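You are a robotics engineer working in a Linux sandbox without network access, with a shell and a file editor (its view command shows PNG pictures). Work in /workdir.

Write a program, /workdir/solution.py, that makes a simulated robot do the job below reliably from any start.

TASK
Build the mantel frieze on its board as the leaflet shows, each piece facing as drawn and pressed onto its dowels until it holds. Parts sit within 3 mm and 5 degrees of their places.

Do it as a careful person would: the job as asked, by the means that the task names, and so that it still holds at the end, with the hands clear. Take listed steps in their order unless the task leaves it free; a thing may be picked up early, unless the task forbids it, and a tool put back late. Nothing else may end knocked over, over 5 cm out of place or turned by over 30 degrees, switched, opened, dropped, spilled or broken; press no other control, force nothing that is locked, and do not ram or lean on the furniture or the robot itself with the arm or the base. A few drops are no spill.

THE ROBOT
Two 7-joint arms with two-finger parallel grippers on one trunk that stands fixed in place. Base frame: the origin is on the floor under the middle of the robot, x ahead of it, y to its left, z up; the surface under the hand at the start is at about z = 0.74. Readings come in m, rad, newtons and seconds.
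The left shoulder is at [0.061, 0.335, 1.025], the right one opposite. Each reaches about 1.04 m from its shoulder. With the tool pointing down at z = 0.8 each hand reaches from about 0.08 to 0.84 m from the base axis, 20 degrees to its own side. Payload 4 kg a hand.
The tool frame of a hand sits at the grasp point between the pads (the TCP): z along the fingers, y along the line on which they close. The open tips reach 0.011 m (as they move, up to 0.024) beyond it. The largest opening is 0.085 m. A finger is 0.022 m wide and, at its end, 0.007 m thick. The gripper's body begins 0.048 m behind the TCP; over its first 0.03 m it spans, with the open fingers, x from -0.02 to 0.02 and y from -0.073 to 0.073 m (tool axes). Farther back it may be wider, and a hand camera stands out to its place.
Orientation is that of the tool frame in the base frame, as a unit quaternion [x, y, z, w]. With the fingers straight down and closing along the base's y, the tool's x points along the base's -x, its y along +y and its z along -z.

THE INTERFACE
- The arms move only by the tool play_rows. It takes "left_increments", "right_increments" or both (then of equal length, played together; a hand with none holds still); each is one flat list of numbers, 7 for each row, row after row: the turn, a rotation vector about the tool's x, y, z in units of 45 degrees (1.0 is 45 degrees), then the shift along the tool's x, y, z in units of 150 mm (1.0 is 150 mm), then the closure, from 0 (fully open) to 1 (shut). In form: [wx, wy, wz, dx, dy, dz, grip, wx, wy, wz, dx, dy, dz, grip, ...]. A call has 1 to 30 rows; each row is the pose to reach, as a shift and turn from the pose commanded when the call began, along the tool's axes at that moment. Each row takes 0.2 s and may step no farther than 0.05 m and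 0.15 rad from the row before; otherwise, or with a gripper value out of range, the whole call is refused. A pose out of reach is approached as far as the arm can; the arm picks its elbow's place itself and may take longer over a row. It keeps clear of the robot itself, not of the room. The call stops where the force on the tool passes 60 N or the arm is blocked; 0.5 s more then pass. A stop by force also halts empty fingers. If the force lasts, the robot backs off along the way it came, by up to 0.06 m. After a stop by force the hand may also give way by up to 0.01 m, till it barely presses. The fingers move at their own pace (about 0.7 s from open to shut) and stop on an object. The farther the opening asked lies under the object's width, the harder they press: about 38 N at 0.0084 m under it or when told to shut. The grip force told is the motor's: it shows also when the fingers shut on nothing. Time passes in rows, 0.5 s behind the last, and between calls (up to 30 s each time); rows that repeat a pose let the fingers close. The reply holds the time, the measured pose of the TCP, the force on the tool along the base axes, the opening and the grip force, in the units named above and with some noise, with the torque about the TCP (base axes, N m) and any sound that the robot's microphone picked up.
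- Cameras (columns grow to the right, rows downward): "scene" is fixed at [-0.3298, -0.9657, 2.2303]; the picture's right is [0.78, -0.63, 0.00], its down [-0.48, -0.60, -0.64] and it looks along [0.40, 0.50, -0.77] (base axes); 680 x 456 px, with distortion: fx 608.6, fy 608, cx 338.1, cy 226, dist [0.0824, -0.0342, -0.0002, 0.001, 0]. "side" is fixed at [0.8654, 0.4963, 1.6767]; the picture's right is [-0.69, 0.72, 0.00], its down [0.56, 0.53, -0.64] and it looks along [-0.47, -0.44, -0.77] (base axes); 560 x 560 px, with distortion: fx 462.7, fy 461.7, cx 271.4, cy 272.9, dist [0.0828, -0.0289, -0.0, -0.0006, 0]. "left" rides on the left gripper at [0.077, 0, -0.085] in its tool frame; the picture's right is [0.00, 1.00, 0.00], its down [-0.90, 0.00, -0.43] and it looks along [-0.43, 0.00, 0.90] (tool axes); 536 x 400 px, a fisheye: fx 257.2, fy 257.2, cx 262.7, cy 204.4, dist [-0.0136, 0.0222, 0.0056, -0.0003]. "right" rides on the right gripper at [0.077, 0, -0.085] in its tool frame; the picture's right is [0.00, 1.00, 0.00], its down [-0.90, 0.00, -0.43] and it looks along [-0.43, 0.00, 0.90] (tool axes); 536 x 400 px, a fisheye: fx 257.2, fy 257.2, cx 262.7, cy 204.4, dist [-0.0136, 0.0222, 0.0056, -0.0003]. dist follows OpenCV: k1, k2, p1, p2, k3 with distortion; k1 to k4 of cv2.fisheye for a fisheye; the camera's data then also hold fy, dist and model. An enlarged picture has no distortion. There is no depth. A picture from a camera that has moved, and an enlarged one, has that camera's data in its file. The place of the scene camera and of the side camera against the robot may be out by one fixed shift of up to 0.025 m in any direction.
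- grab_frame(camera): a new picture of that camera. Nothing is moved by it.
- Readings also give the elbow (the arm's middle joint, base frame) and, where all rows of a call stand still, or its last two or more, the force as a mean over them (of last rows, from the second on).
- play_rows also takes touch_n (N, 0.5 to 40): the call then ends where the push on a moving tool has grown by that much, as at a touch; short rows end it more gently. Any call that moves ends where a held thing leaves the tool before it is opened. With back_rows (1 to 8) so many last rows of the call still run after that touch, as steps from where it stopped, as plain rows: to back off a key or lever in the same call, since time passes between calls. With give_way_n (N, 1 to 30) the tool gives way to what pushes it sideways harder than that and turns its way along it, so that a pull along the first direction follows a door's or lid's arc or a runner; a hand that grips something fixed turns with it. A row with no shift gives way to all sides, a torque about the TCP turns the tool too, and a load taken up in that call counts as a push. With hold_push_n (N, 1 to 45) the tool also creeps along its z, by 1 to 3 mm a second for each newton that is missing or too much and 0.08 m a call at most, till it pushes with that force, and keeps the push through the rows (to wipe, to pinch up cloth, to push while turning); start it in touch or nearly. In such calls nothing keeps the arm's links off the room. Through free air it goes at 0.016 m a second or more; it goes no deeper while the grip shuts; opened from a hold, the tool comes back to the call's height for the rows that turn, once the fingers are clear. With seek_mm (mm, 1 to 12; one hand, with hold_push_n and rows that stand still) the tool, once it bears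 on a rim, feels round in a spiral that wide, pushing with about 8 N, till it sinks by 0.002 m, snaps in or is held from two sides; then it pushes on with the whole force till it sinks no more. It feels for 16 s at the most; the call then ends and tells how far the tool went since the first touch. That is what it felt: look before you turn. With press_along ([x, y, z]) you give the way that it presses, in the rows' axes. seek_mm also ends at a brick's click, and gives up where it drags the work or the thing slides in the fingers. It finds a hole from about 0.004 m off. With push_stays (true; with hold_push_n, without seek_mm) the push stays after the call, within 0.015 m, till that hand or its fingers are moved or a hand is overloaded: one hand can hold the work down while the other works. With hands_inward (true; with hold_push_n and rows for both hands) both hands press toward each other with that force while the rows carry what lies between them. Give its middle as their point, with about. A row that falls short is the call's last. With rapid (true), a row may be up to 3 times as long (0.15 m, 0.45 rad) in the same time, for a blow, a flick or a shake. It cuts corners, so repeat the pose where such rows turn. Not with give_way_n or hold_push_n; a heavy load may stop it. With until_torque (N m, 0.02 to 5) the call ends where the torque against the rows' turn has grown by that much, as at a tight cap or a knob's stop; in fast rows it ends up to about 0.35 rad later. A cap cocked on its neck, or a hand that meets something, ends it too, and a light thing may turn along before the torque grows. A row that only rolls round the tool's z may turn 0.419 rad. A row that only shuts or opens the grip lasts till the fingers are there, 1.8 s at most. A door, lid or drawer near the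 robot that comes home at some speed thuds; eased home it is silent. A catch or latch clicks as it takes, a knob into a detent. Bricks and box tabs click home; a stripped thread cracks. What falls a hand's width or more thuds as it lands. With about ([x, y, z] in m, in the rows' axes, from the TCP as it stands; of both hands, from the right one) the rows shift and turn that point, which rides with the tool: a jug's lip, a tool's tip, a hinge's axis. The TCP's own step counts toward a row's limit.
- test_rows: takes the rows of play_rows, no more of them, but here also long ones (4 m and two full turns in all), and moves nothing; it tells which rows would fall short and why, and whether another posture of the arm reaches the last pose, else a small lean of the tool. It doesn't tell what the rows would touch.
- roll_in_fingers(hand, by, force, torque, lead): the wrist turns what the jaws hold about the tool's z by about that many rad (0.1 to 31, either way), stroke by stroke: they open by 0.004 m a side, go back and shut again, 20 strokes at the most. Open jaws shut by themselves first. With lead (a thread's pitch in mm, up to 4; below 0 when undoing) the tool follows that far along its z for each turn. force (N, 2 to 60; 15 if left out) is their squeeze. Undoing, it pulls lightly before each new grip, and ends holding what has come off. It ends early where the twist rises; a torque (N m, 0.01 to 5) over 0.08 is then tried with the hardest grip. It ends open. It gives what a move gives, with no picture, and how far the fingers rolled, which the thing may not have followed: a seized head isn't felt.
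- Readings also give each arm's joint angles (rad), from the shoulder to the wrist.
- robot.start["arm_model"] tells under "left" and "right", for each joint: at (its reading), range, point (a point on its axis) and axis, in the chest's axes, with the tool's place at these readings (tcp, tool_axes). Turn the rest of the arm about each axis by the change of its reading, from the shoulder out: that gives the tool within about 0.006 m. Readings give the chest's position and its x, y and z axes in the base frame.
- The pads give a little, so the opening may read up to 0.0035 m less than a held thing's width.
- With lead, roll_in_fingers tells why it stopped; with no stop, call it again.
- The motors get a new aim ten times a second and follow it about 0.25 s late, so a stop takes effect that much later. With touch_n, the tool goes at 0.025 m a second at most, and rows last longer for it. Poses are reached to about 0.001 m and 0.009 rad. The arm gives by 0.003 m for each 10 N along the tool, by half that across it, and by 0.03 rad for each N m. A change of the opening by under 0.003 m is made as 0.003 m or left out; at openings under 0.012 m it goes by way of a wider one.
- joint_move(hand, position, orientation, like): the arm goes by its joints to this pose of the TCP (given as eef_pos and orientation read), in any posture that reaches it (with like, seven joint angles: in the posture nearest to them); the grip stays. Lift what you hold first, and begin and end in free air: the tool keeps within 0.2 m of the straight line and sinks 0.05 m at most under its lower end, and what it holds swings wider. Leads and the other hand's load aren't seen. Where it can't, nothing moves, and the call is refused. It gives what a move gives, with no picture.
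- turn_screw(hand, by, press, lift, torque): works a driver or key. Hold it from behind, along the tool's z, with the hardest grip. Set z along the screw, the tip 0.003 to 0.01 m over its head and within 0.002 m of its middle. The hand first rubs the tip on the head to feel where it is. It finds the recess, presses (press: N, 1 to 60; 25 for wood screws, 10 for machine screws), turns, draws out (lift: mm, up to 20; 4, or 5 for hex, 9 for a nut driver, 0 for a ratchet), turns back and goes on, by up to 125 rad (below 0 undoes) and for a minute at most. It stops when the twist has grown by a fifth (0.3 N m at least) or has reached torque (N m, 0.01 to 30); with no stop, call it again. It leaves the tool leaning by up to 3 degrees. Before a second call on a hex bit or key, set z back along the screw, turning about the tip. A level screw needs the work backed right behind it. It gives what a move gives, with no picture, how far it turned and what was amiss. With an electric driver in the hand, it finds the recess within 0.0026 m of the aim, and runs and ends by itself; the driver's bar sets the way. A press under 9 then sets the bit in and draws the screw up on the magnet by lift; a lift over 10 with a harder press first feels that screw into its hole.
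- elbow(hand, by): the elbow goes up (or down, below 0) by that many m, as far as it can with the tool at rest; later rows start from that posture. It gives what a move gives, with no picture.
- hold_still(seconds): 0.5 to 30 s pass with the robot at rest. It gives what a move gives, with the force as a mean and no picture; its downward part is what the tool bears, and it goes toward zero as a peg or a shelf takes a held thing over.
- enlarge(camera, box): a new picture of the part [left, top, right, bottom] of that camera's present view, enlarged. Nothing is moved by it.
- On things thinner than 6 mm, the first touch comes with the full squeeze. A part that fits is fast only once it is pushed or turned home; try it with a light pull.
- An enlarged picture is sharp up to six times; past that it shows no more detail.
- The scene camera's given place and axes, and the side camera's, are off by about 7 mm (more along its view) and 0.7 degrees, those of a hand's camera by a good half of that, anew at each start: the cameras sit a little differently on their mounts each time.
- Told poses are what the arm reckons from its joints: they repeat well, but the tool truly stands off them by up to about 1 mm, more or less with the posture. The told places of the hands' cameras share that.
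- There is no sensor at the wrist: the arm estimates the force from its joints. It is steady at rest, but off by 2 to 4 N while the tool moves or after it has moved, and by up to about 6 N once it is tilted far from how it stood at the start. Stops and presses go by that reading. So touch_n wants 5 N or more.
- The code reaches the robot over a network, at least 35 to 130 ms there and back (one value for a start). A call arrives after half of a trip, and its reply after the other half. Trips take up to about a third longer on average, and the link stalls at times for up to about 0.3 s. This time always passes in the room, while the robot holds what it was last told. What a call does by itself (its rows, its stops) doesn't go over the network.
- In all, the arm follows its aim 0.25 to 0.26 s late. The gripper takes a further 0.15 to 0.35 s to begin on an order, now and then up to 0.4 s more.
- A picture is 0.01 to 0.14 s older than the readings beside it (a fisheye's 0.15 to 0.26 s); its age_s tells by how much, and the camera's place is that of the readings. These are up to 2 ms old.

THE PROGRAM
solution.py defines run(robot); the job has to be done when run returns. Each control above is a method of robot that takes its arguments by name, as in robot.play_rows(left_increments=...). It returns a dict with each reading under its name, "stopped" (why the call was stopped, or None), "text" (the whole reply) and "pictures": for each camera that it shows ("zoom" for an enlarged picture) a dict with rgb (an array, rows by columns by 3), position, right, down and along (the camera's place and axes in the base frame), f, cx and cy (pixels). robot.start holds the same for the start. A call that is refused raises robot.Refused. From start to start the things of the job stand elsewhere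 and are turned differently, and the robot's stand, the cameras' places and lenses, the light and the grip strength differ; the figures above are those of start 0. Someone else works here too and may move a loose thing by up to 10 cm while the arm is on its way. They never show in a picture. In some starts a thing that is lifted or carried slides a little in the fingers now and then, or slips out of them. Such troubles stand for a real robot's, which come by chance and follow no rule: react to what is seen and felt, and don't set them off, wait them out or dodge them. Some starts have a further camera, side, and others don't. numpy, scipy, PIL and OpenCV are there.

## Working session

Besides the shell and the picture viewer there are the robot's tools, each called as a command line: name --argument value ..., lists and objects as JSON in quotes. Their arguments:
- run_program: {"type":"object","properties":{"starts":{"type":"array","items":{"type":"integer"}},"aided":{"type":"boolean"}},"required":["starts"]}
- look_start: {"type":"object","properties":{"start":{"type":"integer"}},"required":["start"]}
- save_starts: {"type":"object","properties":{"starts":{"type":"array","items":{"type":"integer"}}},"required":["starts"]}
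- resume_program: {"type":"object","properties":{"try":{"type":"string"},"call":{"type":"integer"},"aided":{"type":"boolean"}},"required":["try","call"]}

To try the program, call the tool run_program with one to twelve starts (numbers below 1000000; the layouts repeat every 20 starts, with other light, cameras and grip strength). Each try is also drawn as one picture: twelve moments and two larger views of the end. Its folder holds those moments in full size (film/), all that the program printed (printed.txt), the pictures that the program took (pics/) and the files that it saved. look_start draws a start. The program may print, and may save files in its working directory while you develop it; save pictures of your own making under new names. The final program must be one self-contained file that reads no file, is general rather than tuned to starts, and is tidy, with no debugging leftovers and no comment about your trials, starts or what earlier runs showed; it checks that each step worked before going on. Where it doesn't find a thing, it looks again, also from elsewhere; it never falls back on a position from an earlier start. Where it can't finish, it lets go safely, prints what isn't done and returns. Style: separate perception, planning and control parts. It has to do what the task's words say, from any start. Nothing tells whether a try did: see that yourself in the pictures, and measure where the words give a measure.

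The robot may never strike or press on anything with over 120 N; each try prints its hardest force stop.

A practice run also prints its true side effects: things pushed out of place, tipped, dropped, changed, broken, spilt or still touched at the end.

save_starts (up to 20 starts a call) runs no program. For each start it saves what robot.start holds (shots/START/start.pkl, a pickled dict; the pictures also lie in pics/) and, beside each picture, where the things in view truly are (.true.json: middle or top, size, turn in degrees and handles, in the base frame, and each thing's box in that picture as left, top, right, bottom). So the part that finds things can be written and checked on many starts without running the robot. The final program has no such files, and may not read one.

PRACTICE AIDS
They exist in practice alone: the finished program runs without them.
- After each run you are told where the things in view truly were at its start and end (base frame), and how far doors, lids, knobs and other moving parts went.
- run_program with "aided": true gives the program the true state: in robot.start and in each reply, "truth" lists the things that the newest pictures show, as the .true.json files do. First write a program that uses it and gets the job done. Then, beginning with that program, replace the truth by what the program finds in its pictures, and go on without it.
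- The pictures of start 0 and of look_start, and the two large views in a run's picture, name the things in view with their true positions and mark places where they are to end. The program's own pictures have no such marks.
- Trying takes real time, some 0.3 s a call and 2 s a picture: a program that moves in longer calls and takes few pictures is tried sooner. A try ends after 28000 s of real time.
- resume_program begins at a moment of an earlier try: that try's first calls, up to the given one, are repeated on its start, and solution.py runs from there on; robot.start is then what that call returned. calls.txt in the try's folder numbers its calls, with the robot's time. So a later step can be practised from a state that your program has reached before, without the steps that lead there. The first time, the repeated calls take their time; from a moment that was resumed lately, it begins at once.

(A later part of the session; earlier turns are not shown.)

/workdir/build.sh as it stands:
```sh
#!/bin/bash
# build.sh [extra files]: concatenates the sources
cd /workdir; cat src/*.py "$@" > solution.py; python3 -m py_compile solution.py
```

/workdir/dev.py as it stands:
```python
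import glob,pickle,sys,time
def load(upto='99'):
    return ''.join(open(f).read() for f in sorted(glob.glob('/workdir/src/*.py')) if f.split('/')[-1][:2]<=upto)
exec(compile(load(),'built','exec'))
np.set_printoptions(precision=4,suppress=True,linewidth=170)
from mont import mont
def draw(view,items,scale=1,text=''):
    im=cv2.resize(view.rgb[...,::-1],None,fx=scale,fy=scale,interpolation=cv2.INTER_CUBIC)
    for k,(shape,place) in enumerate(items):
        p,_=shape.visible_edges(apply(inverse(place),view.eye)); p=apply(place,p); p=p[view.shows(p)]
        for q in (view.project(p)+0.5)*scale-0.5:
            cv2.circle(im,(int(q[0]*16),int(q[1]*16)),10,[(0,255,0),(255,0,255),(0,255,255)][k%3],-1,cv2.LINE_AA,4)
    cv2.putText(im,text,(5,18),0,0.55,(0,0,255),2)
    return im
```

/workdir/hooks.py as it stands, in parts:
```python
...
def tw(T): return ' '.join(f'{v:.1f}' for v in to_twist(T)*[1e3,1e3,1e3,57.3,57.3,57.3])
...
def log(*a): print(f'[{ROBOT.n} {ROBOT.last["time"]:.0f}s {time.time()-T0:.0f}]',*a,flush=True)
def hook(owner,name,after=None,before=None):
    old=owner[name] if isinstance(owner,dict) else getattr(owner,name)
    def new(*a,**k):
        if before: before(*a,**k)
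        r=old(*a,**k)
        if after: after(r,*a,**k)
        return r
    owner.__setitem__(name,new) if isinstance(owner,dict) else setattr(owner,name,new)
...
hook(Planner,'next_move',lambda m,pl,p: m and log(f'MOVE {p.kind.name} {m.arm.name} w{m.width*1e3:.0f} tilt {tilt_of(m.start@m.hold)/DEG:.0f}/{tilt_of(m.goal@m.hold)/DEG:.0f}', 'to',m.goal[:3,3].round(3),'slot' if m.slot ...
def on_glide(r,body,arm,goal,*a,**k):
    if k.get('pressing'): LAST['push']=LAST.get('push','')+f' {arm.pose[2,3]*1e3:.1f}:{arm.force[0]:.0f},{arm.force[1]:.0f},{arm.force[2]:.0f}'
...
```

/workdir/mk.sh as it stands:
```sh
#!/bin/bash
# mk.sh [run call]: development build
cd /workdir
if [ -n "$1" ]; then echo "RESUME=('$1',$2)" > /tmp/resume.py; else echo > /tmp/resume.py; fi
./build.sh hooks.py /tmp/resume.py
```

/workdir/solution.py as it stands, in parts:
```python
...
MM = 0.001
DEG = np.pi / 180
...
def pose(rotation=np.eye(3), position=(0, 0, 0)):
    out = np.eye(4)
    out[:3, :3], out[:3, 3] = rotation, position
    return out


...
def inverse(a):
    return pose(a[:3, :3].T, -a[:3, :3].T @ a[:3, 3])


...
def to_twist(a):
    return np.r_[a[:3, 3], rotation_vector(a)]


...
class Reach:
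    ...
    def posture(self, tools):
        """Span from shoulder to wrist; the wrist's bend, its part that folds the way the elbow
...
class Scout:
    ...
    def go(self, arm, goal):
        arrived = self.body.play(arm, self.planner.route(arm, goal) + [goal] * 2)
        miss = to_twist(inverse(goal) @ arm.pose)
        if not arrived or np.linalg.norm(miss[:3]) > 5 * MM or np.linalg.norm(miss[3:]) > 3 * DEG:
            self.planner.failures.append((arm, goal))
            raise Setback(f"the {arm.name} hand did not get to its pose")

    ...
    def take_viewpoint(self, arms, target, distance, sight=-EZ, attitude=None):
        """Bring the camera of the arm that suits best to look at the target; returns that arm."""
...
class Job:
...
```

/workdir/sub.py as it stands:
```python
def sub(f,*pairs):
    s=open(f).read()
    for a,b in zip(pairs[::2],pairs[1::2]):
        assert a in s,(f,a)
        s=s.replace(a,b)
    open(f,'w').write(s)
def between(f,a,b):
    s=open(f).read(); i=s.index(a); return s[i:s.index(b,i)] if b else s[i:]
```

```bash
cd /workdir; grep -v '^ *$' runs/018_start4/printed.txt | cut -c1-200 | head -150
```

```text
[31 71s 42] mount 0.7 1.3 -8.5 -0.1 -0.2 -0.3 board 559.6 -0.5 757.6 0.1 -0.1 -0.1 rms 0.43 [17, 17, 16, 22, 21]
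[45 105s 59] mount 0.4 5.5 3.1 -0.2 -0.2 -0.4 board 559.3 0.1 757.8 -0.1 -0.1 0.0 rms 0.46 [15, 16, 16, 22, 19]
[45 105s 90] refresh [4, 3, 2, 4, 0, 4, 1] corn0(0.424,0.058,-1) 1.01, dark0(0.364,-0.001,180) 0.67, dark0(0.307,0.011,3) 0.64, groo0(0.344,0.519,-173) 0.48, groo0(0.463,0.497,-119) 0.45, groo0(0.445,
[45 105s 90] == checkpoint grooved block
[47 123s 96] refresh [4, 3, 2, 4, 0, 4, 1] groo0(0.445,0.338,-61) 0.47
[47 123s 96] MOVE grooved block left w48 tilt 0/0 to [0.552 0.18  0.758] slot
[51 136s 100] track True 0.75 0.1 0.4 0.2 0.1 -0.1 0.0
[55 142s 101]   picked w48.0 [0.3 0.2 0.3]
[59 154s 107]   held 0.67 slide 0.2 0.4 0.4 0.3 0.1 -0.1 | at -0.3 -0.5 21.9 -0.2 0.1 0.1 |  B 0.2 0.3 0.0 -0.0 -0.0 -0.0
[62 157s 109]   held 0.68 slide 0.0 0.0 -0.0 -0.0 -0.0 -0.0 | at -0.4 0.4 10.9 0.2 0.4 -0.3 |  B 0.2 0.1 -0.1 -0.0 -0.0 -0.1
[65 160s 112]   held 0.63 slide 0.0 -0.0 0.0 -0.1 0.1 0.0 | at 0.1 -0.3 1.2 -0.1 -0.0 0.2 |  B 0.2 0.2 0.1 -0.0 0.0 -0.1
[66 161s 113]   release  782.6:-1,1,7
[75 173s 118]    ! None snap
[76 174s 118]   push True left tilt 0 z0 796.1  797.2:1,-0,8 797.0:-2,1,17 796.0:-4,2,24
[76 174s 118] == checkpoint grooved block
[80 188s 123] refresh [3, 3, 2, 4, 0, 4, 1] groo0(0.463,0.498,-119) 0.53
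[80 188s 123] MOVE grooved block left w48 tilt 0/0 to [0.552 0.06  0.758] slot
[83 195s 125] track True 0.82 0.2 0.5 0.3 0.0 -0.1 -0.0
[87 201s 127]   picked w48.0 [ 0.   1.  -1.1]
[91 211s 132]   held 0.66 slide -0.2 0.4 0.2 0.1 0.3 -0.1 | at -0.5 0.4 30.9 0.1 0.4 -0.1 |  B 0.4 0.2 0.1 -0.0 0.0 0.0
[94 214s 134]   held 0.67 slide 0.0 0.0 -0.0 0.1 0.0 0.0 | at 0.4 -0.8 10.3 -0.3 0.0 -0.1 |  B 0.1 0.1 0.1 -0.0 -0.0 0.0
[97 217s 136]   held 0.63 slide 0.0 -0.0 0.0 0.0 -0.0 -0.0 | at -0.1 -0.6 1.6 0.1 0.3 -0.1 |  B 0.4 0.4 -0.5 0.0 -0.0 0.1
[98 218s 137]   release  782.4:-1,2,7
[107 230s 141]    ! None snap
[108 231s 141]   push True left tilt 0 z0 795.8  797.0:-0,3,8 796.9:-2,4,15 796.7:-4,4,23
[108 231s 141] == checkpoint grooved block
[112 245s 145] refresh [2, 3, 2, 4, 0, 4, 1] groo0(0.343,0.519,-173) 0.53
[112 245s 146] MOVE grooved block left w48 tilt 0/0 to [ 0.552 -0.06   0.758] slot
[115 253s 148] track True 0.73 0.1 0.3 0.1 -0.0 -0.0 0.0
[119 260s 150]   picked w48.0 [1.1 0.7 0. ]
[122 268s 154]   held 0.62 slide -0.5 0.4 -0.4 -0.1 0.3 0.2 | at -0.5 0.2 30.9 -0.0 0.3 -0.1 |  B 0.4 0.2 0.1 -0.0 0.0 0.0
[125 271s 156]   held 0.62 slide 0.0 -0.0 -0.0 -0.1 0.0 0.1 | at 0.0 0.3 10.8 -0.0 0.4 -0.1 |  B 0.1 0.2 -0.1 0.0 -0.0 0.0
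[128 274s 158]   held 0.62 slide -0.0 -0.0 0.0 -0.1 -0.1 -0.1 | at 0.2 -0.2 0.9 0.1 -0.4 0.3 |  B 0.1 0.0 -0.1 -0.0 -0.0 0.1
[129 275s 159]   release  781.8:-0,3,7
[139 288s 162]    ! None snap
[140 290s 163]   push True left tilt 0 z0 796.4  797.2:-0,1,6 797.0:-2,4,14 796.9:-3,4,19 796.1:-4,5,25
[140 290s 163] == checkpoint grooved block
[142 294s 165] refresh [1, 3, 2, 4, 0, 4, 1] groo0(0.689,0.288,24) 0.56
[142 294s 165] MOVE grooved block left w48 tilt 10/10 to [ 0.552 -0.18   0.758] slot
[144 299s 167] track True 0.83 0.1 0.3 0.4 0.0 -0.1 -0.0
[148 306s 169]   picked w48.0 [1.  0.7 0.3]
[151 311s 172]   held 0.71 slide 0.4 0.4 -0.1 -0.0 0.1 -0.0 | at -1.0 0.8 30.7 -0.1 0.0 0.1 |  B 0.3 -0.0 -0.5 -0.0 -0.0 -0.1
[154 314s 174]   held 0.69 slide 0.0 0.0 -0.1 0.2 0.3 -0.0 | at 0.4 0.6 11.0 0.2 -0.1 0.1 |  B 0.0 -0.2 -0.4 0.0 -0.0 -0.1
[157 317s 176]   held 0.64 slide 0.0 -0.0 0.0 -0.1 -0.1 0.0 | at 0.2 -0.0 1.2 0.2 -0.2 -0.3 |  B 0.5 0.1 -0.5 0.0 -0.0 -0.1
[158 318s 176]   release  783.8:1,2,6
[168 332s 181]    ! None snap
[169 333s 182]   push True left tilt 8 z0 797.5  798.6:-0,2,5 798.5:-2,4,11 798.4:-3,5,17 797.3:-4,6,22
[169 333s 182] == checkpoint rosette
[173 346s 186] refresh [0, 3, 2, 4, 0, 4, 1] rose0(0.559,0.330,1) 0.43
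[173 346s 186] MOVE rosette left w42 tilt 0/0 to [0.553 0.12  0.758] slot
[175 351s 188] track True 0.72 0.2 -0.3 0.3 -0.0 -0.0 0.2
[179 357s 189]   picked w42.0 [ 0.7  0.3 -0.5]
[181 360s 192]   held 0.61 slide -0.4 0.4 -0.0 0.3 0.2 -0.1 | at 1.0 0.4 31.3 -0.0 0.4 -0.2 |  B 0.7 -0.5 -0.0 0.0 0.0 -0.0
[184 363s 194]   held 0.57 slide 0.0 0.0 -0.1 0.3 0.2 -0.1 | at 0.3 -0.1 10.2 -0.1 0.4 -0.1 |  B 0.8 -0.5 -0.2 0.0 -0.1 0.0
[187 366s 196]   held 0.59 slide 0.1 0.0 -0.5 -0.1 1.0 0.1 | at -0.2 0.2 2.1 1.0 0.5 -0.2 |  B 0.4 -0.4 -0.0 0.1 -0.1 0.1
[188 367s 196]   release  783.4:0,2,8
[197 379s 200]    ! None snap
[198 380s 200]   push True left tilt 0 z0 795.4  796.6:-1,2,6 796.4:-3,2,15 795.4:-4,2,21
[198 380s 200] == checkpoint rosette
[200 384s 202] refresh [0, 2, 2, 4, 0, 4, 1] rose0(0.634,0.453,1) 0.37
[200 384s 203] MOVE rosette left w42 tilt 0/0 to [ 0.552 -0.     0.758] slot
[202 388s 204] track True 0.80 0.5 -0.3 0.4 -0.0 0.0 0.6
[206 395s 206]   picked w41.2 [ 0.2  1.1 -1.2]
[209 400s 209]   held 0.58 slide -0.1 0.3 0.3 -0.2 0.6 -0.0 | at -0.2 0.5 30.3 0.7 -0.2 -0.0 |  B 0.9 -0.8 -0.1 0.1 0.0 0.1
[212 403s 211]   held 0.51 slide 0.0 0.0 -0.0 -0.0 -0.1 -0.0 | at 0.5 -0.0 10.4 -0.2 -0.2 -0.0 |  B 0.6 -0.7 0.0 0.2 0.0 0.1
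[214 406s 213]    ! None snap
[215 406s 213]   held 0.53 slide 0.2 0.0 -1.3 0.2 0.8 -0.0 | at -0.1 0.5 0.9 0.8 0.1 0.2 |  B 0.5 -0.9 -0.4 0.2 0.1 0.1
[216 407s 214]   release  781.6:1,2,5
[218 410s 215] == checkpoint rosette
[220 413s 217] refresh [0, 1, 2, 4, 0, 4, 1] rose0(0.333,0.282,-1) 0.42
[220 413s 217] MOVE rosette right w42 tilt 0/0 to [ 0.552 -0.121  0.758] slot
[225 427s 221] track True 0.81 -0.1 -0.2 0.2 -0.0 -0.0 -0.6
[229 434s 223]   picked w40.7 [ 0.7 -0.9 -0.5]
[232 439s 227]   held 0.55 slide 0.2 -0.2 -0.8 -0.2 0.1 0.0 | at -0.6 -0.3 32.2 -0.0 0.0 -0.1 |  B 0.5 -0.5 0.2 0.0 0.0 0.0
[235 442s 229]   held 0.60 slide 0.1 0.1 -0.2 0.3 0.1 0.0 | at 0.5 -0.1 10.2 -0.1 0.4 -0.1 |  B 0.3 -0.5 0.0 0.0 -0.0 0.0
[238 445s 231]   held 0.63 slide 0.1 -0.0 -0.1 0.0 -0.0 0.0 | at -0.1 0.3 1.8 -0.0 -0.3 0.0 |  B 0.7 -0.3 0.1 0.0 -0.0 0.1
[239 446s 232]   release  782.6:-2,-3,10
[248 459s 236]    ! None snap
[249 460s 237]   push True right tilt 0 z0 795.4  796.5:-0,-3,9 796.3:-3,-4,18 795.3:-3,-5,24
[249 460s 237] == checkpoint dark band
[251 464s 239] refresh [0, 0, 2, 4, 0, 4, 1] dark0(0.309,-0.021,-177) 0.69
[255 470s 245] refresh [0, 0, 2, 4, 0, 4, 1] dark0(0.307,0.012,-177) 0.69
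[257 475s 248] refresh [0, 0, 2, 4, 0, 4, 1] dark0(0.307,0.012,3) 0.83
[261 488s 252] profile dark0(0.307,0.012,-177) 0.83
[261 488s 252] MOVE dark band left w14 tilt 0/0 to [ 0.51  -0.001  0.758] slot
[266 503s 257] track True 0.64 1.1 0.0 -0.1 0.1 0.0 0.1
[270 509s 259]   picked w14.0 [0.6 1.2 0.3]
[276 523s 267]   held 0.75 slide 0.2 0.4 0.1 0.2 -0.5 -0.1 | at -2.2 -0.3 31.2 -0.5 0.2 -0.1 |  B 0.7 -0.9 -0.2 0.0 0.0 0.1 B 0.8 -0.5 0.2 -0.0 0.0 0.0
[280 527s 270]   held 0.74 slide -0.3 -0.0 -0.3 0.0 -0.1 -0.0 | at -2.5 0.4 10.2 0.1 0.2 -0.1 |  B 0.7 -0.7 0.2 -0.0 -0.0 0.1 B 0.8 -0.4 0.2 -0.0 0.0 0.0
[283 529s 273]   held 0.74 slide -0.1 0.0 -0.1 -0.0 0.1 -0.0 | at -0.3 -0.1 11.1 0.2 0.2 -0.1 |  B 0.8 -0.8 0.1 -0.1 -0.0 0.1 B 0.7 -0.3 0.2 -0.0 0.1 0.0
[286 531s 276]   held 0.72 slide 0.2 0.0 0.0 0.0 0.3 -0.1 | at 0.2 -0.2 1.5 0.1 0.0 0.0 |  B 0.8 -0.5 -0.0 -0.0 -0.0 0.0 B 0.7 -0.4 0.2 -0.1 0.0 -0.0
[287 532s 276]   release  793.8:-1,2,8
[299 551s 284]    ! None snap
[300 553s 284]   push True left tilt 0 z0 804.3  805.0:1,0,7 804.9:-1,3,15 804.8:-4,5,24 803.9:-4,5,30
[300 553s 284] == checkpoint toothed strip
[304 563s 289] refresh [0, 0, 1, 4, 0, 4, 1] toot0(0.387,-0.388,-133) 0.17
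[304 563s 289] MOVE toothed strip right w48 tilt 0/0 to [0.496 0.18  0.758] slot
[306 567s 291] track True 0.81 -0.0 -0.2 0.1 0.0 -0.0 0.1
[310 573s 293]   picked w48.0 [ 0.1 -2.   0.2]
[313 580s 298]   held 0.69 slide 0.8 -0.2 2.0 -0.2 -0.3 0.0 | at -3.6 1.1 34.6 0.3 -0.3 0.1 |  B -0.2 -0.7 -0.3 -0.0 0.0 0.1
[316 583s 301]   held 0.73 slide -0.1 -0.1 0.4 -0.1 -1.0 0.1 | at -1.5 -0.4 9.6 -0.1 -0.9 0.2 |  B -0.4 -0.6 0.0 -0.0 0.0 0.0
[319 586s 303]   held 0.69 slide 0.1 -0.0 -0.0 0.0 -1.2 -0.0 | at 1.1 0.2 0.4 0.2 -1.3 -0.1 |  B -0.7 -0.4 0.1 -0.0 0.0 0.0
[320 587s 303]   release  784.0:2,-2,6
[330 600s 309]    ! None snap
[331 601s 310]   push True right tilt 0 z0 798.4  799.1:-0,-1,6 799.0:-1,-3,12 798.9:-2,-5,19 797.7:-3,-6,24
[331 601s 310] == checkpoint toothed strip
[335 615s 315] refresh [0, 0, 1, 3, 0, 4, 1] toot0(0.366,-0.501,-77) 0.18
[335 615s 316] MOVE toothed strip right w48 tilt 0/0 to [0.495 0.059 0.758] slot
[339 628s 320] track True 0.78 -0.2 -0.1 0.0 -0.0 -0.0 0.0
[343 634s 322]   picked w48.0 [-0.5 -1.4  0.4]
[346 640s 327]   held 0.70 slide 0.2 -0.1 2.1 -0.1 -1.1 -0.1 | at -2.9 -0.6 34.5 0.3 -1.3 -0.1 |  B -0.1 -0.4 0.1 -0.0 0.1 0.0
[349 644s 330]   held 0.81 slide 0.2 -0.1 0.1 0.1 -1.1 0.0 | at -2.3 0.1 10.0 0.1 -1.1 0.0 |  B -0.4 -0.6 0.3 -0.0 0.0 0.1
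[352 647s 332]   held 0.66 slide -0.1 -0.0 0.3 -0.1 -0.6 0.1 | at 1.5 0.2 0.2 0.3 -0.7 -0.0 |  B -0.6 -0.2 0.4 -0.0 0.0 0.1
[353 648s 332]   release  784.0:1,-3,6
[363 661s 337]    ! None snap
[364 662s 338]   push True right tilt 8 z0 799.9  800.2:-0,-3,6 799.9:-2,-5,14 799.5:-3,-5,22 798.5:-5,-8,29
[364 662s 338] == checkpoint toothed strip
[366 667s 340] refresh [0, 0, 1, 2, 0, 4, 1] toot0(0.567,-0.321,159) 0.18
[366 667s 340] MOVE toothed strip right w48 tilt 0/0 to [ 0.495 -0.061  0.758] slot
[369 676s 343] track True 0.83 0.0 -0.0 -0.1 0.0 0.1 -0.0
[373 683s 345]   picked w48.0 [ 0.6 -1.  -0.2]
[376 691s 351]   held 0.72 slide 0.1 -0.1 -0.7 -0.2 0.4 -0.0 | at -3.3 0.1 36.9 0.3 0.4 -0.1 |  B 0.0 -0.0 0.2 -0.0 0.0 0.0
[379 694s 353]   held 0.75 slide -0.3 -0.0 0.5 -0.0 -0.7 0.0 | at -1.9 0.1 10.0 -0.1 -0.6 -0.2 |  B -0.2 -0.1 0.6 0.0 0.0 0.1
[382 697s 355]   held 0.74 slide 0.1 -0.0 -0.0 0.0 -0.9 0.1 | at 1.2 0.3 0.5 0.2 -1.1 -0.2 |  B -0.7 -0.3 0.5 0.0 0.0 0.0
[383 698s 356]   release  781.6:-1,-2,5
[392 711s 360]    ! None snap
[393 712s 361]   push True right tilt 8 z0 799.8  800.2:-1,-4,8 799.9:-3,-4,17 798.8:-3,-6,24
[393 712s 361] == checkpoint toothed strip
[395 716s 363] refresh [0, 0, 1, 1, 0, 4, 1] toot0(0.667,-0.297,63) 0.17
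[395 716s 363] MOVE toothed strip right w48 tilt 0/0 to [ 0.494 -0.181  0.758] slot
[399 728s 367] track True 0.81 0.1 -0.2 -0.1 -0.0 -0.1 -0.0
[403 734s 369]   picked w48.0 [-0.5 -2.5 -1.2]
[407 746s 376]   held 0.74 slide -0.1 -0.1 -0.5 0.1 1.0 -0.4 | at -3.4 -0.3 37.0 -0.2 1.0 0.3 |  B 0.2 -0.1 0.2 0.1 0.0 -0.1
[410 749s 379]   held 0.79 slide -0.2 -0.0 0.2 0.1 -0.1 -0.0 | at -1.8 -0.5 9.9 0.1 -0.2 -0.3 |  B -0.2 -0.0 0.7 0.0 -0.0 0.0
[413 752s 381]   held 0.74 slide 0.1 -0.0 -0.0 -0.1 -1.0 0.1 | at 0.9 0.2 0.7 -0.0 -0.9 0.2 |  B -0.1 -0.0 0.4 0.0 0.0 0.1
[414 753s 381]   release  781.5:-1,-2,10
[423 765s 386]    ! None snap
[424 766s 386]   push True right tilt 8 z0 799.6  800.0:-2,-2,9 799.7:-4,-3,18 798.7:-4,-4,26
[424 766s 386] == checkpoint rounded moulding
[426 769s 388] refresh [0, 0, 0, 0, 1, 4, 1] roun0(0.364,-0.001,-0) 0.52
[430 784s 393] profile roun0(0.364,-0.001,-0) 0.52
[430 784s 393] MOVE rounded moulding left w16 tilt 0/0 to [ 0.595 -0.     0.758] slot
[435 799s 398] track True 0.84 0.0 0.0 -0.5 0.1 -0.1 0.2
[439 804s 399]   picked w16.0 [ 0.4  0.8 -0.4]
[443 812s 405]   held 0.89 slide -0.2 0.4 -0.2 0.1 -0.2 0.1 | at 2.4 -0.3 31.9 -0.2 0.1 -0.3 |  B 0.5 -0.4 -0.2 0.0 -0.0 0.0 B 0.7 0.3 0.3 -0.1 -0.1 -0.0
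[447 816s 408]   held 0.84 slide -0.6 0.0 -0.5 0.2 -0.2 0.1 | at 1.9 -1.1 10.3 -0.1 -0.1 0.2 |  B 0.7 -0.3 -0.1 -0.0 -0.0 -0.0 B 0.9 0.2 0.3 -0.1 -0.0 0.0
[450 818s 410]   held 0.79 slide 0.6 -0.0 0.7 -0.0 0.2 -0.0 | at 0.4 0.8 9.7 0.1 -0.2 -0.3 |  B 0.7 -0.3 -0.3 -0.0 -0.0 0.0 B 0.5 0.3 0.1 -0.0 -0.1 -0.1
[453 820s 412]   held 0.82 slide 0.4 0.0 0.3 -0.0 0.1 -0.0 | at -0.3 0.7 10.8 0.5 0.2 -0.1 |  B 0.6 0.1 -0.5 -0.0 -0.0 0.0 B 0.4 0.3 0.0 -0.0 -0.1 -0.1
[456 821s 415]   held 0.83 slide -0.4 -0.1 -0.6 -0.1 0.1 -0.0 | at 0.0 0.4 10.7 0.2 -0.2 -0.1 |  B 0.5 -0.2 -0.2 -0.0 -0.0 0.0 B 0.5 0.2 0.0 -0.0 -0.1 -0.1
[457 823s 415]    ! stopped in row 4 (left hand): touch None
```

```bash
cd /workdir; for s in 0 3 5 6 2; do echo "#### $s"; grep -v '^ *$' runs/018_start$s/printed.txt | grep -v held | grep -v release | grep -v "push" | cut -c1-220 | tail -22; done
```

```text
#### 0
[198 374s 208]    ! None snap
[199 376s 208] == checkpoint rosette
[201 379s 210] refresh [0, 2, 2, 4, 0, 4, 1] rose0(0.400,0.275,-2) 0.45
[201 379s 210] MOVE rosette left w42 tilt 0/0 to [ 0.552 -0.05   0.758] slot
[203 382s 212] track True 0.83 -0.1 -0.1 0.2 -0.0 -0.0 -0.3
[207 388s 214]   picked w41.8 [-0.4  0.4  0.1]
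[225 412s 225]    ! None snap
[226 413s 226] == checkpoint rosette
[228 417s 228] refresh [0, 1, 2, 4, 0, 4, 1] rose0(0.327,0.229,3) 0.45
[228 417s 228] MOVE rosette right w42 tilt 0/0 to [ 0.552 -0.17   0.758] slot
[233 431s 233] track True 0.85 -0.5 -1.0 1.1 -0.1 0.0 2.4
[237 437s 235]   picked w41.8 [-0.7  2.3 -0.1]
[256 462s 248]    ! None snap
[257 464s 248] == checkpoint dark band
[259 467s 251] refresh [0, 0, 1, 4, 1, 4, 1] roun0(0.364,-0.041,1) 0.40
[262 473s 253] profile roun0(0.364,-0.045,1) 0.40
[264 477s 256] refresh [0, 0, 1, 4, 1, 4, 1] dark0(0.316,-0.131,4) 0.69
[268 484s 264] refresh [0, 0, 1, 4, 1, 4, 1] dark0(0.315,-0.103,4) 0.65, toot0(0.514,-0.382,-22) 0.12, toot2(0.427,0.188,-57) 0.05
[270 491s 267] refresh [0, 0, 1, 4, 1, 3, 1] dark0(0.314,-0.103,4) 0.82
[272 496s 269] profile dark1(0.314,-0.103,-176) 0.82
[272 496s 270] GIVEUP there is no way to bring the dark band to its place
[272 496s 270] END 7 hold; [(272, 'GIVEUP', 'there is no way to bring the dark band to its place')]
#### 3
[171 337s 181] track True 0.86 0.0 -0.6 0.7 -0.0 0.0 0.7
[175 344s 183]   picked w41.6 [-0.4  1.1 -0.5]
[193 369s 195]    ! None snap
[194 370s 196] == checkpoint rosette
[196 374s 198] refresh [0, 2, 1, 4, 1, 4, 1] rose0(0.358,0.517,1) 0.38
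[196 374s 198] MOVE rosette left w42 tilt 0/0 to [0.503 0.05  0.758] slot
[198 378s 199] track True 0.86 0.3 -0.4 0.5 -0.1 0.0 1.1
[202 384s 201]   picked w41.6 [ 1.3  0.6 -0.8]
[220 409s 213]    ! None snap
[221 410s 214] == checkpoint rosette
[223 414s 216] refresh [0, 1, 1, 4, 1, 4, 1] rose0(0.291,0.392,2) 0.41
[223 414s 216] MOVE rosette right w42 tilt 10/10 to [ 0.503 -0.07   0.758] slot
[228 430s 221] track True 0.79 0.1 -0.0 0.6 -0.0 0.0 1.0
[232 437s 223]   picked w41.2 [-0.8 -1.5 -3. ]
[257 471s 244]    ! None snap
[258 472s 245] == checkpoint dark band
[260 476s 248] refresh [0, 0, 1, 4, 1, 4, 1] dark0(0.260,0.027,-180) 0.66
[267 492s 257] refresh [0, 0, 1, 4, 1, 4, 1] dark0(0.260,0.061,-180) 0.68
[269 499s 261] refresh [0, 0, 1, 4, 1, 4, 1] dark0(0.260,0.053,0) 0.59
[272 506s 264] profile dark1(0.260,0.060,0) 0.59
[272 506s 265] GIVEUP there is no way to bring the dark band to its place
[272 506s 266] END 7 hold; [(272, 'GIVEUP', 'there is no way to bring the dark band to its place')]
#### 5
[288 578s 292] refresh [0, 0, 2, 4, 0, 4, 1] toot0(0.509,-0.332,1) 0.19
[290 581s 294] refresh [0, 0, 2, 4, 0, 4, 1] toot0(0.562,-0.365,-103) 0.22
[292 585s 296] refresh [0, 0, 2, 4, 0, 4, 1] tall1(0.695,-0.304,-15) 0.12
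[294 589s 298] refresh [0, 0, 2, 4, 0, 4, 1] tall1(0.488,-0.474,-159) 0.12
[296 592s 300] refresh [0, 0, 2, 4, 0, 4, 1] toot0(0.414,-0.497,-78) 0.16
[298 597s 302] refresh [0, 0, 2, 4, 0, 4, 1] tall1(0.718,-0.400,87) 0.12
[316 636s 329] refresh [0, 1, 2, 4, 0, 4, 1] corn0(0.406,0.028,1) 1.17, dark0(0.367,0.001,-0) 0.53, dark0(0.331,-0.018,-180) 0.68, tall1(0.488,-0.474,22) 0.18, tall1(0.718,-0.399,87) 0.16, tall1(0.333,-0.336,43) 0.19, ta
[320 658s 335] refresh [0, 0, 2, 4, 0, 4, 1] 
[324 665s 340] refresh [1, 0, 1, 4, 0, 4, 1] groo3(0.328,0.161,91) 0.06
[326 671s 343] refresh [1, 0, 1, 4, 0, 5, 1] groo2(0.330,0.158,-94) 0.03, tall0(0.329,0.109,0) 0.02
[328 674s 345] refresh [0, 0, 1, 4, 0, 4, 1] 
[332 681s 348] refresh [0, 0, 2, 4, 0, 4, 1] dark0(0.332,-0.019,-180) 0.45
[336 692s 352] refresh [0, 0, 2, 4, 0, 4, 1] toot0(0.375,-0.262,-167) 0.14
[338 696s 354] refresh [0, 0, 2, 4, 0, 4, 1] tall1(0.334,-0.337,43) 0.12
[340 700s 356] refresh [0, 0, 2, 4, 0, 4, 1] toot0(0.509,-0.332,1) 0.19
[342 703s 358] refresh [0, 0, 2, 4, 0, 4, 1] toot0(0.562,-0.365,-103) 0.22
[344 707s 360] refresh [0, 0, 2, 4, 0, 4, 1] tall1(0.695,-0.304,-15) 0.12
[346 711s 362] refresh [0, 0, 2, 4, 0, 4, 1] tall1(0.488,-0.474,-159) 0.12
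[348 714s 363] refresh [0, 0, 2, 4, 0, 4, 1] toot0(0.414,-0.498,-78) 0.15
[350 718s 365] refresh [0, 0, 2, 4, 0, 4, 1] tall1(0.718,-0.400,87) 0.12
[350 718s 365] GIVEUP no rosette is to be found
[350 718s 366] END 6 hold; [(275, 'the left hand did not get to its pose'), (276, 'the left hand did not get to its pose'), (350, 'GIVEUP', 'no rosette is to be found')]
#### 6
[241 477s 249] == checkpoint rosette
[243 481s 251] refresh [0, 2, 2, 4, 0, 4, 1] rose0(0.547,0.467,-3) 0.42
[243 481s 252] MOVE rosette left w42 tilt 10/10 to [ 0.702 -0.     0.758] slot
[245 485s 254] track True 0.81 -0.0 -0.1 0.7 -0.1 -0.1 -0.2
[249 492s 256]   picked w40.5 [ 1.3 -0.4 -1.5]
[269 518s 271]    ! None snap
[270 519s 271] == checkpoint rosette
[272 524s 274] refresh [0, 1, 2, 4, 0, 4, 1] rose0(0.811,0.468,-3) 0.46
[272 524s 274] MOVE rosette left w42 tilt 10/10 to [ 0.484 -0.236  0.74 ] stage
[274 529s 276] track True 0.78 -0.4 -0.1 0.6 0.0 0.0 -0.1
[278 535s 278]   picked w42.0 [ 0.1  1.  -0.2]
[285 549s 286] == checkpoint rosette
[289 561s 291] refresh [0, 1, 2, 4, 0, 4, 1] rose0(0.484,-0.237,-1) 0.43
[289 561s 291] MOVE rosette right w42 tilt 0/0 to [ 0.702 -0.12   0.758] slot
[291 567s 293] track True 0.80 0.1 0.1 0.6 -0.0 0.0 -0.3
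[295 574s 295]   picked w42.0 [ 0.4 -2.2  0.9]
[314 598s 309]    ! None snap
[315 600s 309] == checkpoint dark band
[320 612s 315] refresh [0, 0, 2, 4, 0, 4, 1] dark0(0.454,0.006,-3) 0.80
[322 618s 317] profile dark1(0.454,0.006,-3) 0.80
[322 618s 317] GIVEUP there is no way to bring the dark band to its place
[322 618s 318] END 7 hold; [(322, 'GIVEUP', 'there is no way to bring the dark band to its place')]
#### 2
  File "solution.py", line 1871, in fit_one
    piece = self.scout.find(kind, self.focus)
  File "solution.py", line 1664, in find
    found = self.inspect(piece)
  File "solution.py", line 1636, in inspect
    arm = self.take_viewpoint(self.body.arms, middle, 0.3 if kind.is_long else 0.2)
  File "solution.py", line 1557, in take_viewpoint
    self.go(arm, tool)
    ~~~~~~~^^^^^^^^^^^
  File "solution.py", line 1536, in go
    arrived = self.body.play(arm, self.planner.route(arm, goal) + [goal] * 2)
  File "solution.py", line 1475, in play
    reply = self.robot.play_rows(**{arm.name + "_increments": arm.rows(part)}, **options)
  File "solution.py", line 1933, in f
    r=getattr(s.r,k)(**a); s.n+=1
           ~~~~~~~~~~~~^^
Refused: row 1 steps farther than a row can; nothing moved
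[344 616s 330] END 9 hold; [(106, 'the grooved block is not where it was'), ('CRASH', "Refused('row 1 steps farther than a row can; nothing moved')")]
```

View /workdir/start0/pics/000_scene.png

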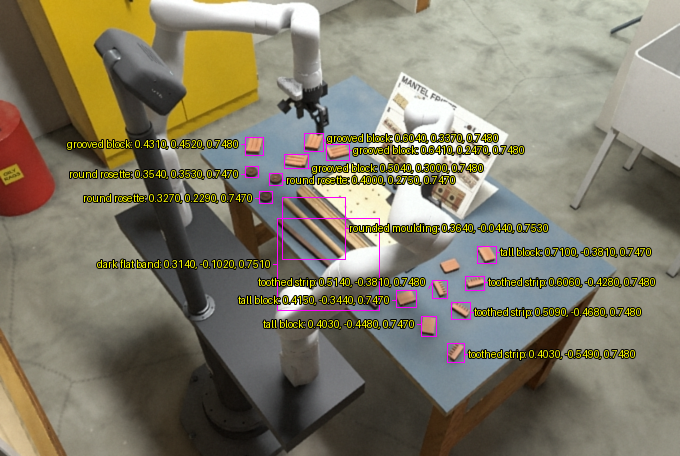

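```bash
cd /workdir; ls runs/018_start4 runs/018_start4/film | head -40; ls runs/018_start4/*.png; ls shots/0 shots/0/pics; du -sh runs; df -h . | tail -1
```

```text
runs/018_start4:
calls.txt
film
film.png
pics
printed.txt
solution.py
start.pkl
state108.pkl
state140.pkl
state169.pkl
state198.pkl
state218.pkl
state249.pkl
state300.pkl
state331.pkl
state364.pkl
state393.pkl
state424.pkl
state45.pkl
state485.pkl
state504.pkl
state537.pkl
state553.pkl
state591.pkl
state611.pkl
state640.pkl
state655.pkl
state691.pkl
state76.pkl
views.pkl

runs/018_start4/film:
00_0s.png
01_43s.png
02_85s.png
03_141s.png
04_205s.png
05_288s.png
06_450s.png
runs/018_start4/film.png
shots/0:
pics
start.pkl

shots/0/pics:
000_left.json
000_left.png
000_left.true.json
000_right.json
000_right.png
000_right.true.json
000_scene.json
000_scene.png
000_scene.true.json
000_side.json
000_side.png
000_side.true.json
924M	runs
/dev/vda        252G  2.5G   79G   3% /
```

```bash
cd /workdir; python3 rv.py 017_start1 "[57,59,61,64]"; grep -v '^ *$' runs/017_start1/printed.txt | cut -c1-220 | head -30; sed -n 48,66p runs/017_start1/calls.txt | cut -c1-200
```

```text
[5 17s 6] ['stopped', 'text', '1.20 times; it has an f, cx and cy of its own', 'pictures']
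[7 21s 7] ['stopped', 'text', '1.20 times; it has an f, cx and cy of its own', 'pictures']
[9 25s 9] ['stopped', 'text', '1.20 times; it has an f, cx and cy of its own', 'pictures']
[11 28s 10] ['stopped', 'text', '1.20 times; it has an f, cx and cy of its own', 'pictures']
[31 73s 30] mount -0.4 -0.8 3.8 0.3 -0.2 0.2 board 609.9 99.4 758.2 0.0 -0.1 -0.0 rms 0.53 [17, 17, 16, 23, 21]
[44 106s 44] mount 0.6 -1.5 2.1 -0.3 0.1 0.3 board 609.2 100.3 757.7 0.0 -0.1 -0.0 rms 0.45 [17, 17, 16, 23, 20]
[44 106s 58] refresh [4, 3, 1, 4, 1, 4, 1] corn0(0.466,0.101,-2) 1.01, roun0(0.410,0.080,179) 0.46, dark0(0.359,0.071,-178) 0.47, groo0(0.501,0.646,-1) 0.49, groo0(0.738,0.545,-168) 0.55, groo0(0.550,0.393,-0) 0.47, groo
[44 106s 58] == checkpoint grooved block
[46 124s 64] refresh [4, 3, 1, 4, 1, 4, 1] groo0(0.550,0.393,-0) 0.56
[46 124s 64] MOVE grooved block left w48 tilt 0/0 to [0.602 0.28  0.758] slot
[49 132s 68] track True 0.68 -0.3 0.0 0.0 0.0 0.1 -0.0
[53 138s 70]   picked w47.9 [-0.9  0.8 -0.1]
[54 140s 71]    ! stopped in row 7 (left hand): the held thing left the tool; the commanded pose is now the measured one None
[54 140s 71] SETBACK the left hand did not get to its pose
[59 147s 76] refresh [4, 3, 1, 4, 1, 4, 1] groo0(0.585,0.341,0) 0.23
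[59 147s 76] == checkpoint grooved block
[61 150s 79] refresh [4, 3, 1, 4, 1, 4, 1] groo0(0.584,0.338,-0) 0.12
[61 150s 79] MOVE grooved block left w70 tilt 10/10 to [0.602 0.28  0.758] slot
[64 157s 82] track False 0.23 0.4 -0.6 1.2 -0.0 0.0 0.4
[64 157s 82] SETBACK the grooved block is not where it was
[68 163s 86] refresh [4, 3, 1, 4, 1, 4, 1] 
[68 163s 86] == checkpoint grooved block
[70 167s 88] refresh [4, 3, 1, 4, 1, 4, 1] groo0(0.585,0.338,-0) 0.10
[70 167s 88] MOVE grooved block left w70 tilt 10/10 to [0.602 0.28  0.758] slot
[72 170s 90] track False 0.23 -0.2 -0.8 1.1 -0.0 -0.0 0.7
[72 170s 90] SETBACK the grooved block is not where it was
[76 176s 93] refresh [4, 3, 1, 4, 1, 4, 1] 
[76 176s 93] == checkpoint grooved block
[78 179s 96] refresh [4, 3, 1, 4, 1, 4, 1] groo0(0.585,0.338,-0) 0.09
[78 179s 96] MOVE grooved block left w70 tilt 10/10 to [0.602 0.28  0.758] slot
48 131.7 s play_rows
49 131.7 s enlarge
50 132.5 s play_rows
51 135.1 s play_rows
52 136.7 s play_rows
53 137.9 s play_rows
54 139.7 s play_rows
55 140.4 s play_rows
56 143.4 s play_rows
57 143.5 s enlarge
58 146.7 s play_rows
59 146.8 s enlarge
60 150.2 s play_rows
61 150.2 s enlarge
62 156.4 s play_rows
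63 157.2 s play_rows
64 157.2 s enlarge
65 160.3 s play_rows
66 160.3 s enlarge
```

View /workdir/v/a.png

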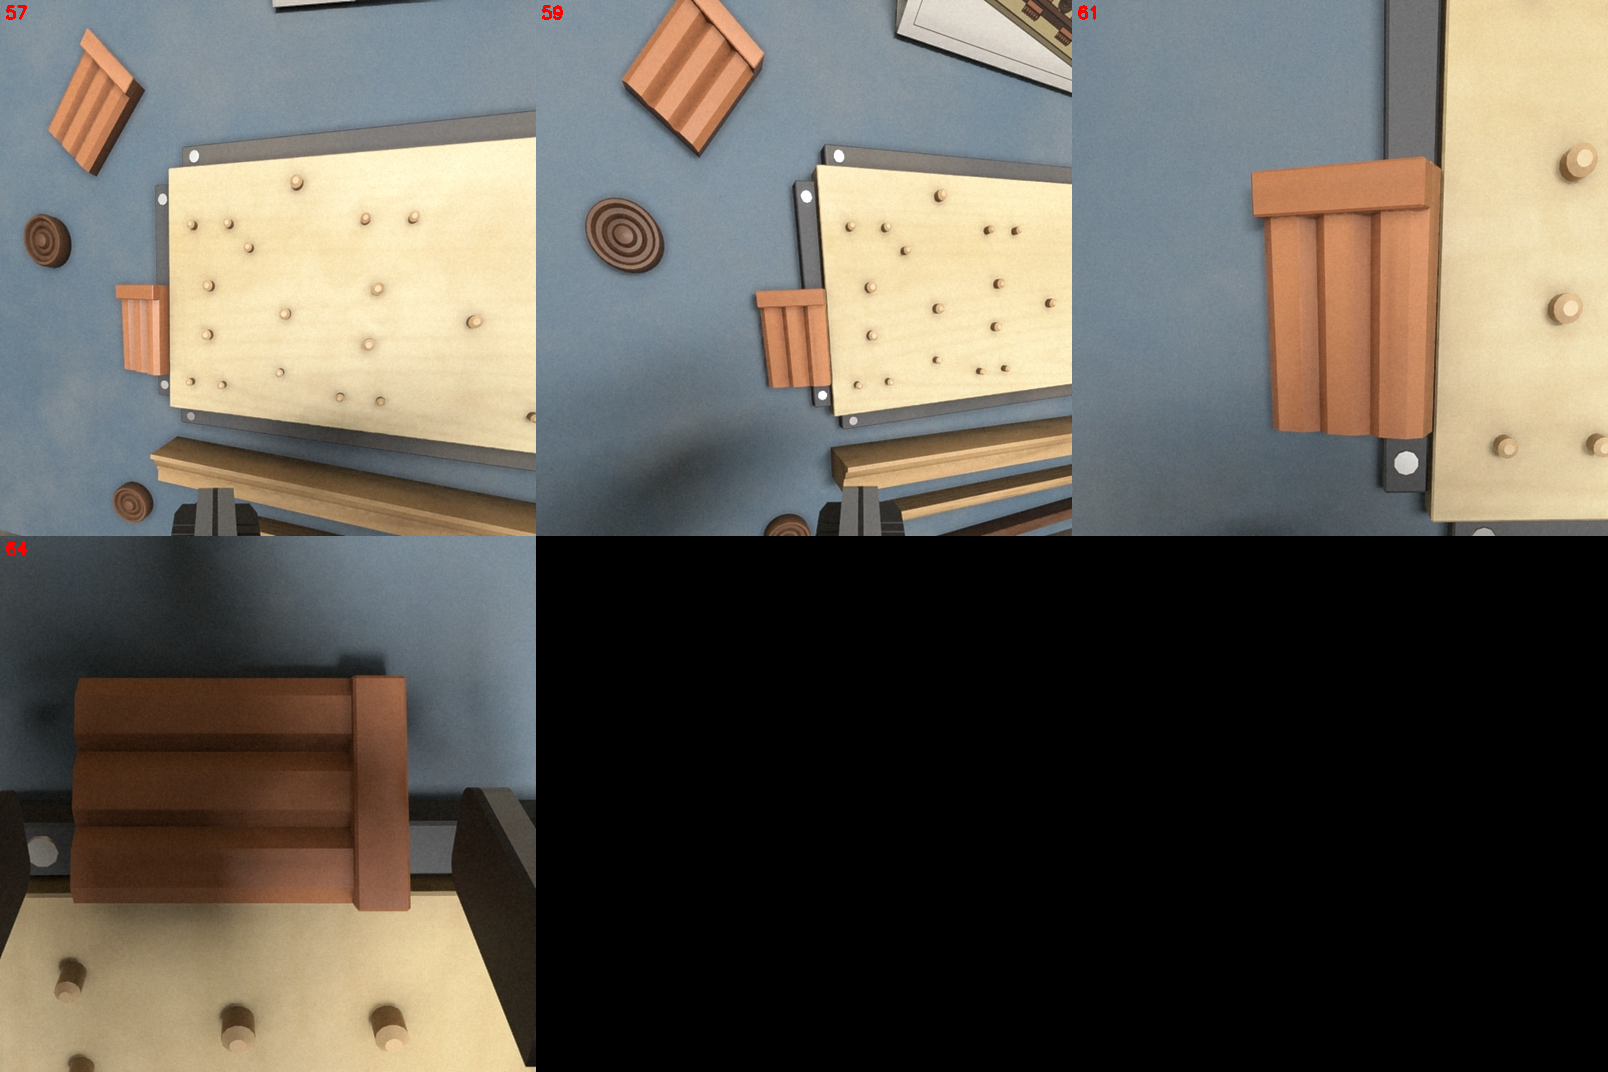

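```bash
cd /workdir; grep -v '^ *$' runs/018_start5/printed.txt | grep -v held | cut -c1-200 | awk -F'[][ ]' '$2>=225 && $2<=290'; ls runs/018_start5/*.pkl runs/018_start2/*.pkl | tr '\n' ' '; grep -v '^ *$' runs/018_start2/printed.txt | grep -v held | cut -c1-200 | awk -F'[][ ]' '$2>=318 && $2<=350'; sed -n 270,280p runs/018_start5/calls.txt
```

```text
[226 427s 216]    ! None snap
[227 429s 216]   push True right tilt 0 z0 795.4  796.5:-2,-2,5 796.3:-3,-3,13 795.3:-5,-4,18
[227 429s 216] == checkpoint rosette
[229 433s 219] refresh [0, 0, 1, 4, 1, 4, 1] 
[235 450s 226] refresh [0, 0, 1, 4, 1, 4, 1] 
[238 459s 229] refresh [0, 0, 1, 4, 1, 4, 1] toot0(0.375,-0.262,-167) 0.14
[240 463s 231] refresh [0, 0, 1, 4, 1, 4, 1] tall1(0.334,-0.336,43) 0.12
[242 466s 233] refresh [0, 0, 1, 4, 1, 4, 1] toot0(0.509,-0.333,1) 0.19
[244 469s 235] refresh [0, 0, 1, 4, 1, 4, 1] toot0(0.562,-0.365,-103) 0.23
[246 474s 237] refresh [0, 0, 1, 4, 1, 4, 1] tall1(0.695,-0.304,-15) 0.12
[248 478s 239] refresh [0, 0, 1, 4, 1, 4, 1] tall1(0.488,-0.474,-159) 0.12
[250 481s 241] refresh [0, 0, 1, 4, 1, 4, 1] toot0(0.414,-0.498,-78) 0.15
[252 485s 243] refresh [0, 0, 1, 4, 1, 4, 1] tall1(0.718,-0.400,87) 0.12
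[270 525s 270] refresh [0, 1, 2, 4, 0, 4, 1] corn0(0.406,0.008,1) 1.26, dark0(0.367,0.001,-0) 0.51, dark0(0.331,-0.018,0) 0.65, tall1(0.488,-0.474,22) 0.18, tall1(0.718,-0.400,87) 0.15, tall1(0.333,-0
[274 546s 277] refresh [0, 0, 2, 4, 0, 4, 1] 
[275 549s 277] SETBACK the left hand did not get to its pose
[276 551s 278] SETBACK the left hand did not get to its pose
[280 558s 283] refresh [0, 0, 2, 4, 0, 4, 1] 
[280 558s 283] == checkpoint rosette
[284 570s 287] refresh [0, 0, 2, 4, 0, 4, 1] toot0(0.375,-0.262,-167) 0.15
[286 574s 290] refresh [0, 0, 2, 4, 0, 4, 1] tall1(0.334,-0.336,43) 0.12
[288 578s 292] refresh [0, 0, 2, 4, 0, 4, 1] toot0(0.509,-0.332,1) 0.19
[290 581s 294] refresh [0, 0, 2, 4, 0, 4, 1] toot0(0.562,-0.365,-103) 0.22
runs/018_start2/start.pkl runs/018_start2/state100.pkl runs/018_start2/state110.pkl runs/018_start2/state140.pkl runs/018_start2/state173.pkl runs/018_start2/state203.pkl runs/018_start2/state233.pkl runs/018_start2/state265.pkl runs/018_start2/state312.pkl runs/018_start2/state343.pkl runs/018_start2/state45.pkl runs/018_start2/state72.pkl runs/018_start2/views.pkl runs/018_start5/start.pkl runs/018_start5/state103.pkl runs/018_start5/state136.pkl runs/018_start5/state166.pkl runs/018_start5/state195.pkl runs/018_start5/state227.pkl runs/018_start5/state280.pkl runs/018_start5/state45.pkl runs/018_start5/state74.pkl runs/018_start5/views.pkl [318 575s 308] track True 0.91 0.1 0.7 0.2 -0.0 -0.0 0.0
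[322 582s 310]   picked w48.1 [-2.4  1.5  0.3]
[332 597s 322]   release  783.4:-3,1,4
[342 611s 327]    ! None snap
[343 612s 327]   push True right tilt 8 z0 799.4  800.4:-3,-1,6 800.2:-6,-4,14 799.9:-6,-4,20 798.9:-6,-3,25
[343 612s 327] == checkpoint toothed strip
[344 616s 330] END 9 hold; [(106, 'the grooved block is not where it was'), ('CRASH', "Refused('row 1 steps farther than a row can; nothing moved')")]
270 524.9 s enlarge
271 540.1 s play_rows
272 545.2 s play_rows
273 546.5 s play_rows
274 546.6 s enlarge
275 548.7 s play_rows
276 551.1 s play_rows
277 553.6 s play_rows
278 553.7 s enlarge
279 557.6 s play_rows
280 557.7 s enlarge
```

```bash
cd /workdir; python3 - <<'E'
from sub import *
sub('hooks.py',"def on_glide(","""def on_play(r,body,arm,path,pressing=False,**k):
    m=to_twist(inverse(path[-1])@arm.pose)
    if r and not pressing and len(path)>6 and (np.linalg.norm(m[:3])>4*MM or np.linalg.norm(m[3:])>2*DEG):
        log('   MISS',arm.name,tw(inverse(path[-1])@arm.pose),'goal',path[-1][:3,3],'z',path[-1][:3,2],'x',path[-1][:3,0],'post',np.array(arm.reach.posture(path[-1])),'q',arm.joints,ROBOT.last['text'][:420].replace('\\n',' | '))
hook(Body,'play',on_play)
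def on_glide(""")
E
./mk.sh 018_start5 227
cat >> solution.py <<'E'
def short(job):
    job.scout.go(job.body.arms[1],job.body.arms[1].home)
    for p in ((0.30,0.365,0.74),(0.28,0.28,0.74),(0.2,0.3,0.74),(0.25,0.45,0.74)):
      for s in ((0,0,-1),(0,.3,-1),(0,-.3,-1)):
        for d in (0.2,0.33):
            try: job.scout.take_viewpoint(job.body.arms[:1],np.array(p),d,s); a=job.body.arms[0]; log('ok',p,s,d,a.pose[:3,3],np.array(a.reach.posture(a.pose)),a.joints)
            except Setback: pass
Job.build=short
E
```

```text
(no output)
```

resume_program --try "018_start5" --call 227

```text
start 5: the program ran to its end; ended at 531 s after 32 calls; force stops 0; side effects: none; picture: runs/019_start5/film.png
truly, at the start (base frame, m): grooved block middle [0.747, 0.282, 0.748], turned -104.0 degrees; grooved block middle [0.397, 0.438, 0.748], turned 137.0 degrees; grooved block middle [0.44, 0.294, 0.748], turned -109.0 degrees; grooved block middle [0.547, 0.474, 0.748], turned 141.0 degrees; round rosette middle [0.283, 0.28, 0.747], turned -55.0 degrees; round rosette middle [0.3, 0.365, 0.747], turned 135.0 degrees; round rosette middle [0.707, 0.4, 0.747], turned 140.0 degrees; dark flat band middle [0.332, -0.018, 0.751], turned -90.0 degrees; toothed strip middle [0.375, -0.262, 0.748], turned 103.0 degrees; toothed strip middle [0.509, -0.332, 0.748], turned -89.0 degrees; toothed strip middle [0.562, -0.365, 0.748], turned 167.0 degrees; toothed strip middle [0.414, -0.497, 0.748], turned -168.0 degrees; rounded moulding middle [0.366, 0.0, 0.753], turned -90.0 degrees; tall block middle [0.488, -0.474, 0.747], turned -69.0 degrees; tall block middle [0.334, -0.336, 0.747], turned 133.0 degrees; tall block middle [0.718, -0.4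, 0.747], turned 177.0 degrees
truly, at the end (base frame, m): grooved block middle [0.552, -0.18, 0.767], turned -90.0 degrees; grooved block middle [0.552, 0.06, 0.767], turned -90.0 degrees; grooved block middle [0.552, 0.18, 0.767], turned -91.0 degrees; grooved block middle [0.552, -0.06, 0.767], turned -90.0 degrees; round rosette middle [0.283, 0.28, 0.747], turned -55.0 degrees; round rosette middle [0.552, 0.0, 0.765], turned -15.0 degrees; round rosette middle [0.552, 0.12, 0.765], turned 168.0 degrees; dark flat band middle [0.332, -0.018, 0.751], turned -90.0 degrees; toothed strip middle [0.375, -0.262, 0.748], turned 103.0 degrees; toothed strip middle [0.509, -0.332, 0.748], turned -89.0 degrees; toothed strip middle [0.562, -0.365, 0.748], turned 167.0 degrees; toothed strip middle [0.414, -0.497, 0.748], turned -168.0 degrees; rounded moulding middle [0.366, 0.0, 0.753], turned -90.0 degrees; tall block middle [0.488, -0.474, 0.747], turned -69.0 degrees; tall block middle [0.334, -0.336, 0.747], turned 133.0 degrees; tall block middle [0.718, -0.4, 0.747], turned 177.0 degrees
                                                                                                                                                                                                                                                                                                                                                                                                                                                                                                                                                                                                                                                                                                                                                                                                                                                                                                                                                                                                                                                                                                                                                                                                                                                                                                                                     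                                                                                                                                                                                                                                                                                                                                                                                                                                                                                                                                                                                                                                                                                                                                                                                                                                                                                                                                                                                                                                                                                                                                                                                                                                
[259 531s 157] END 6 hold; []
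```

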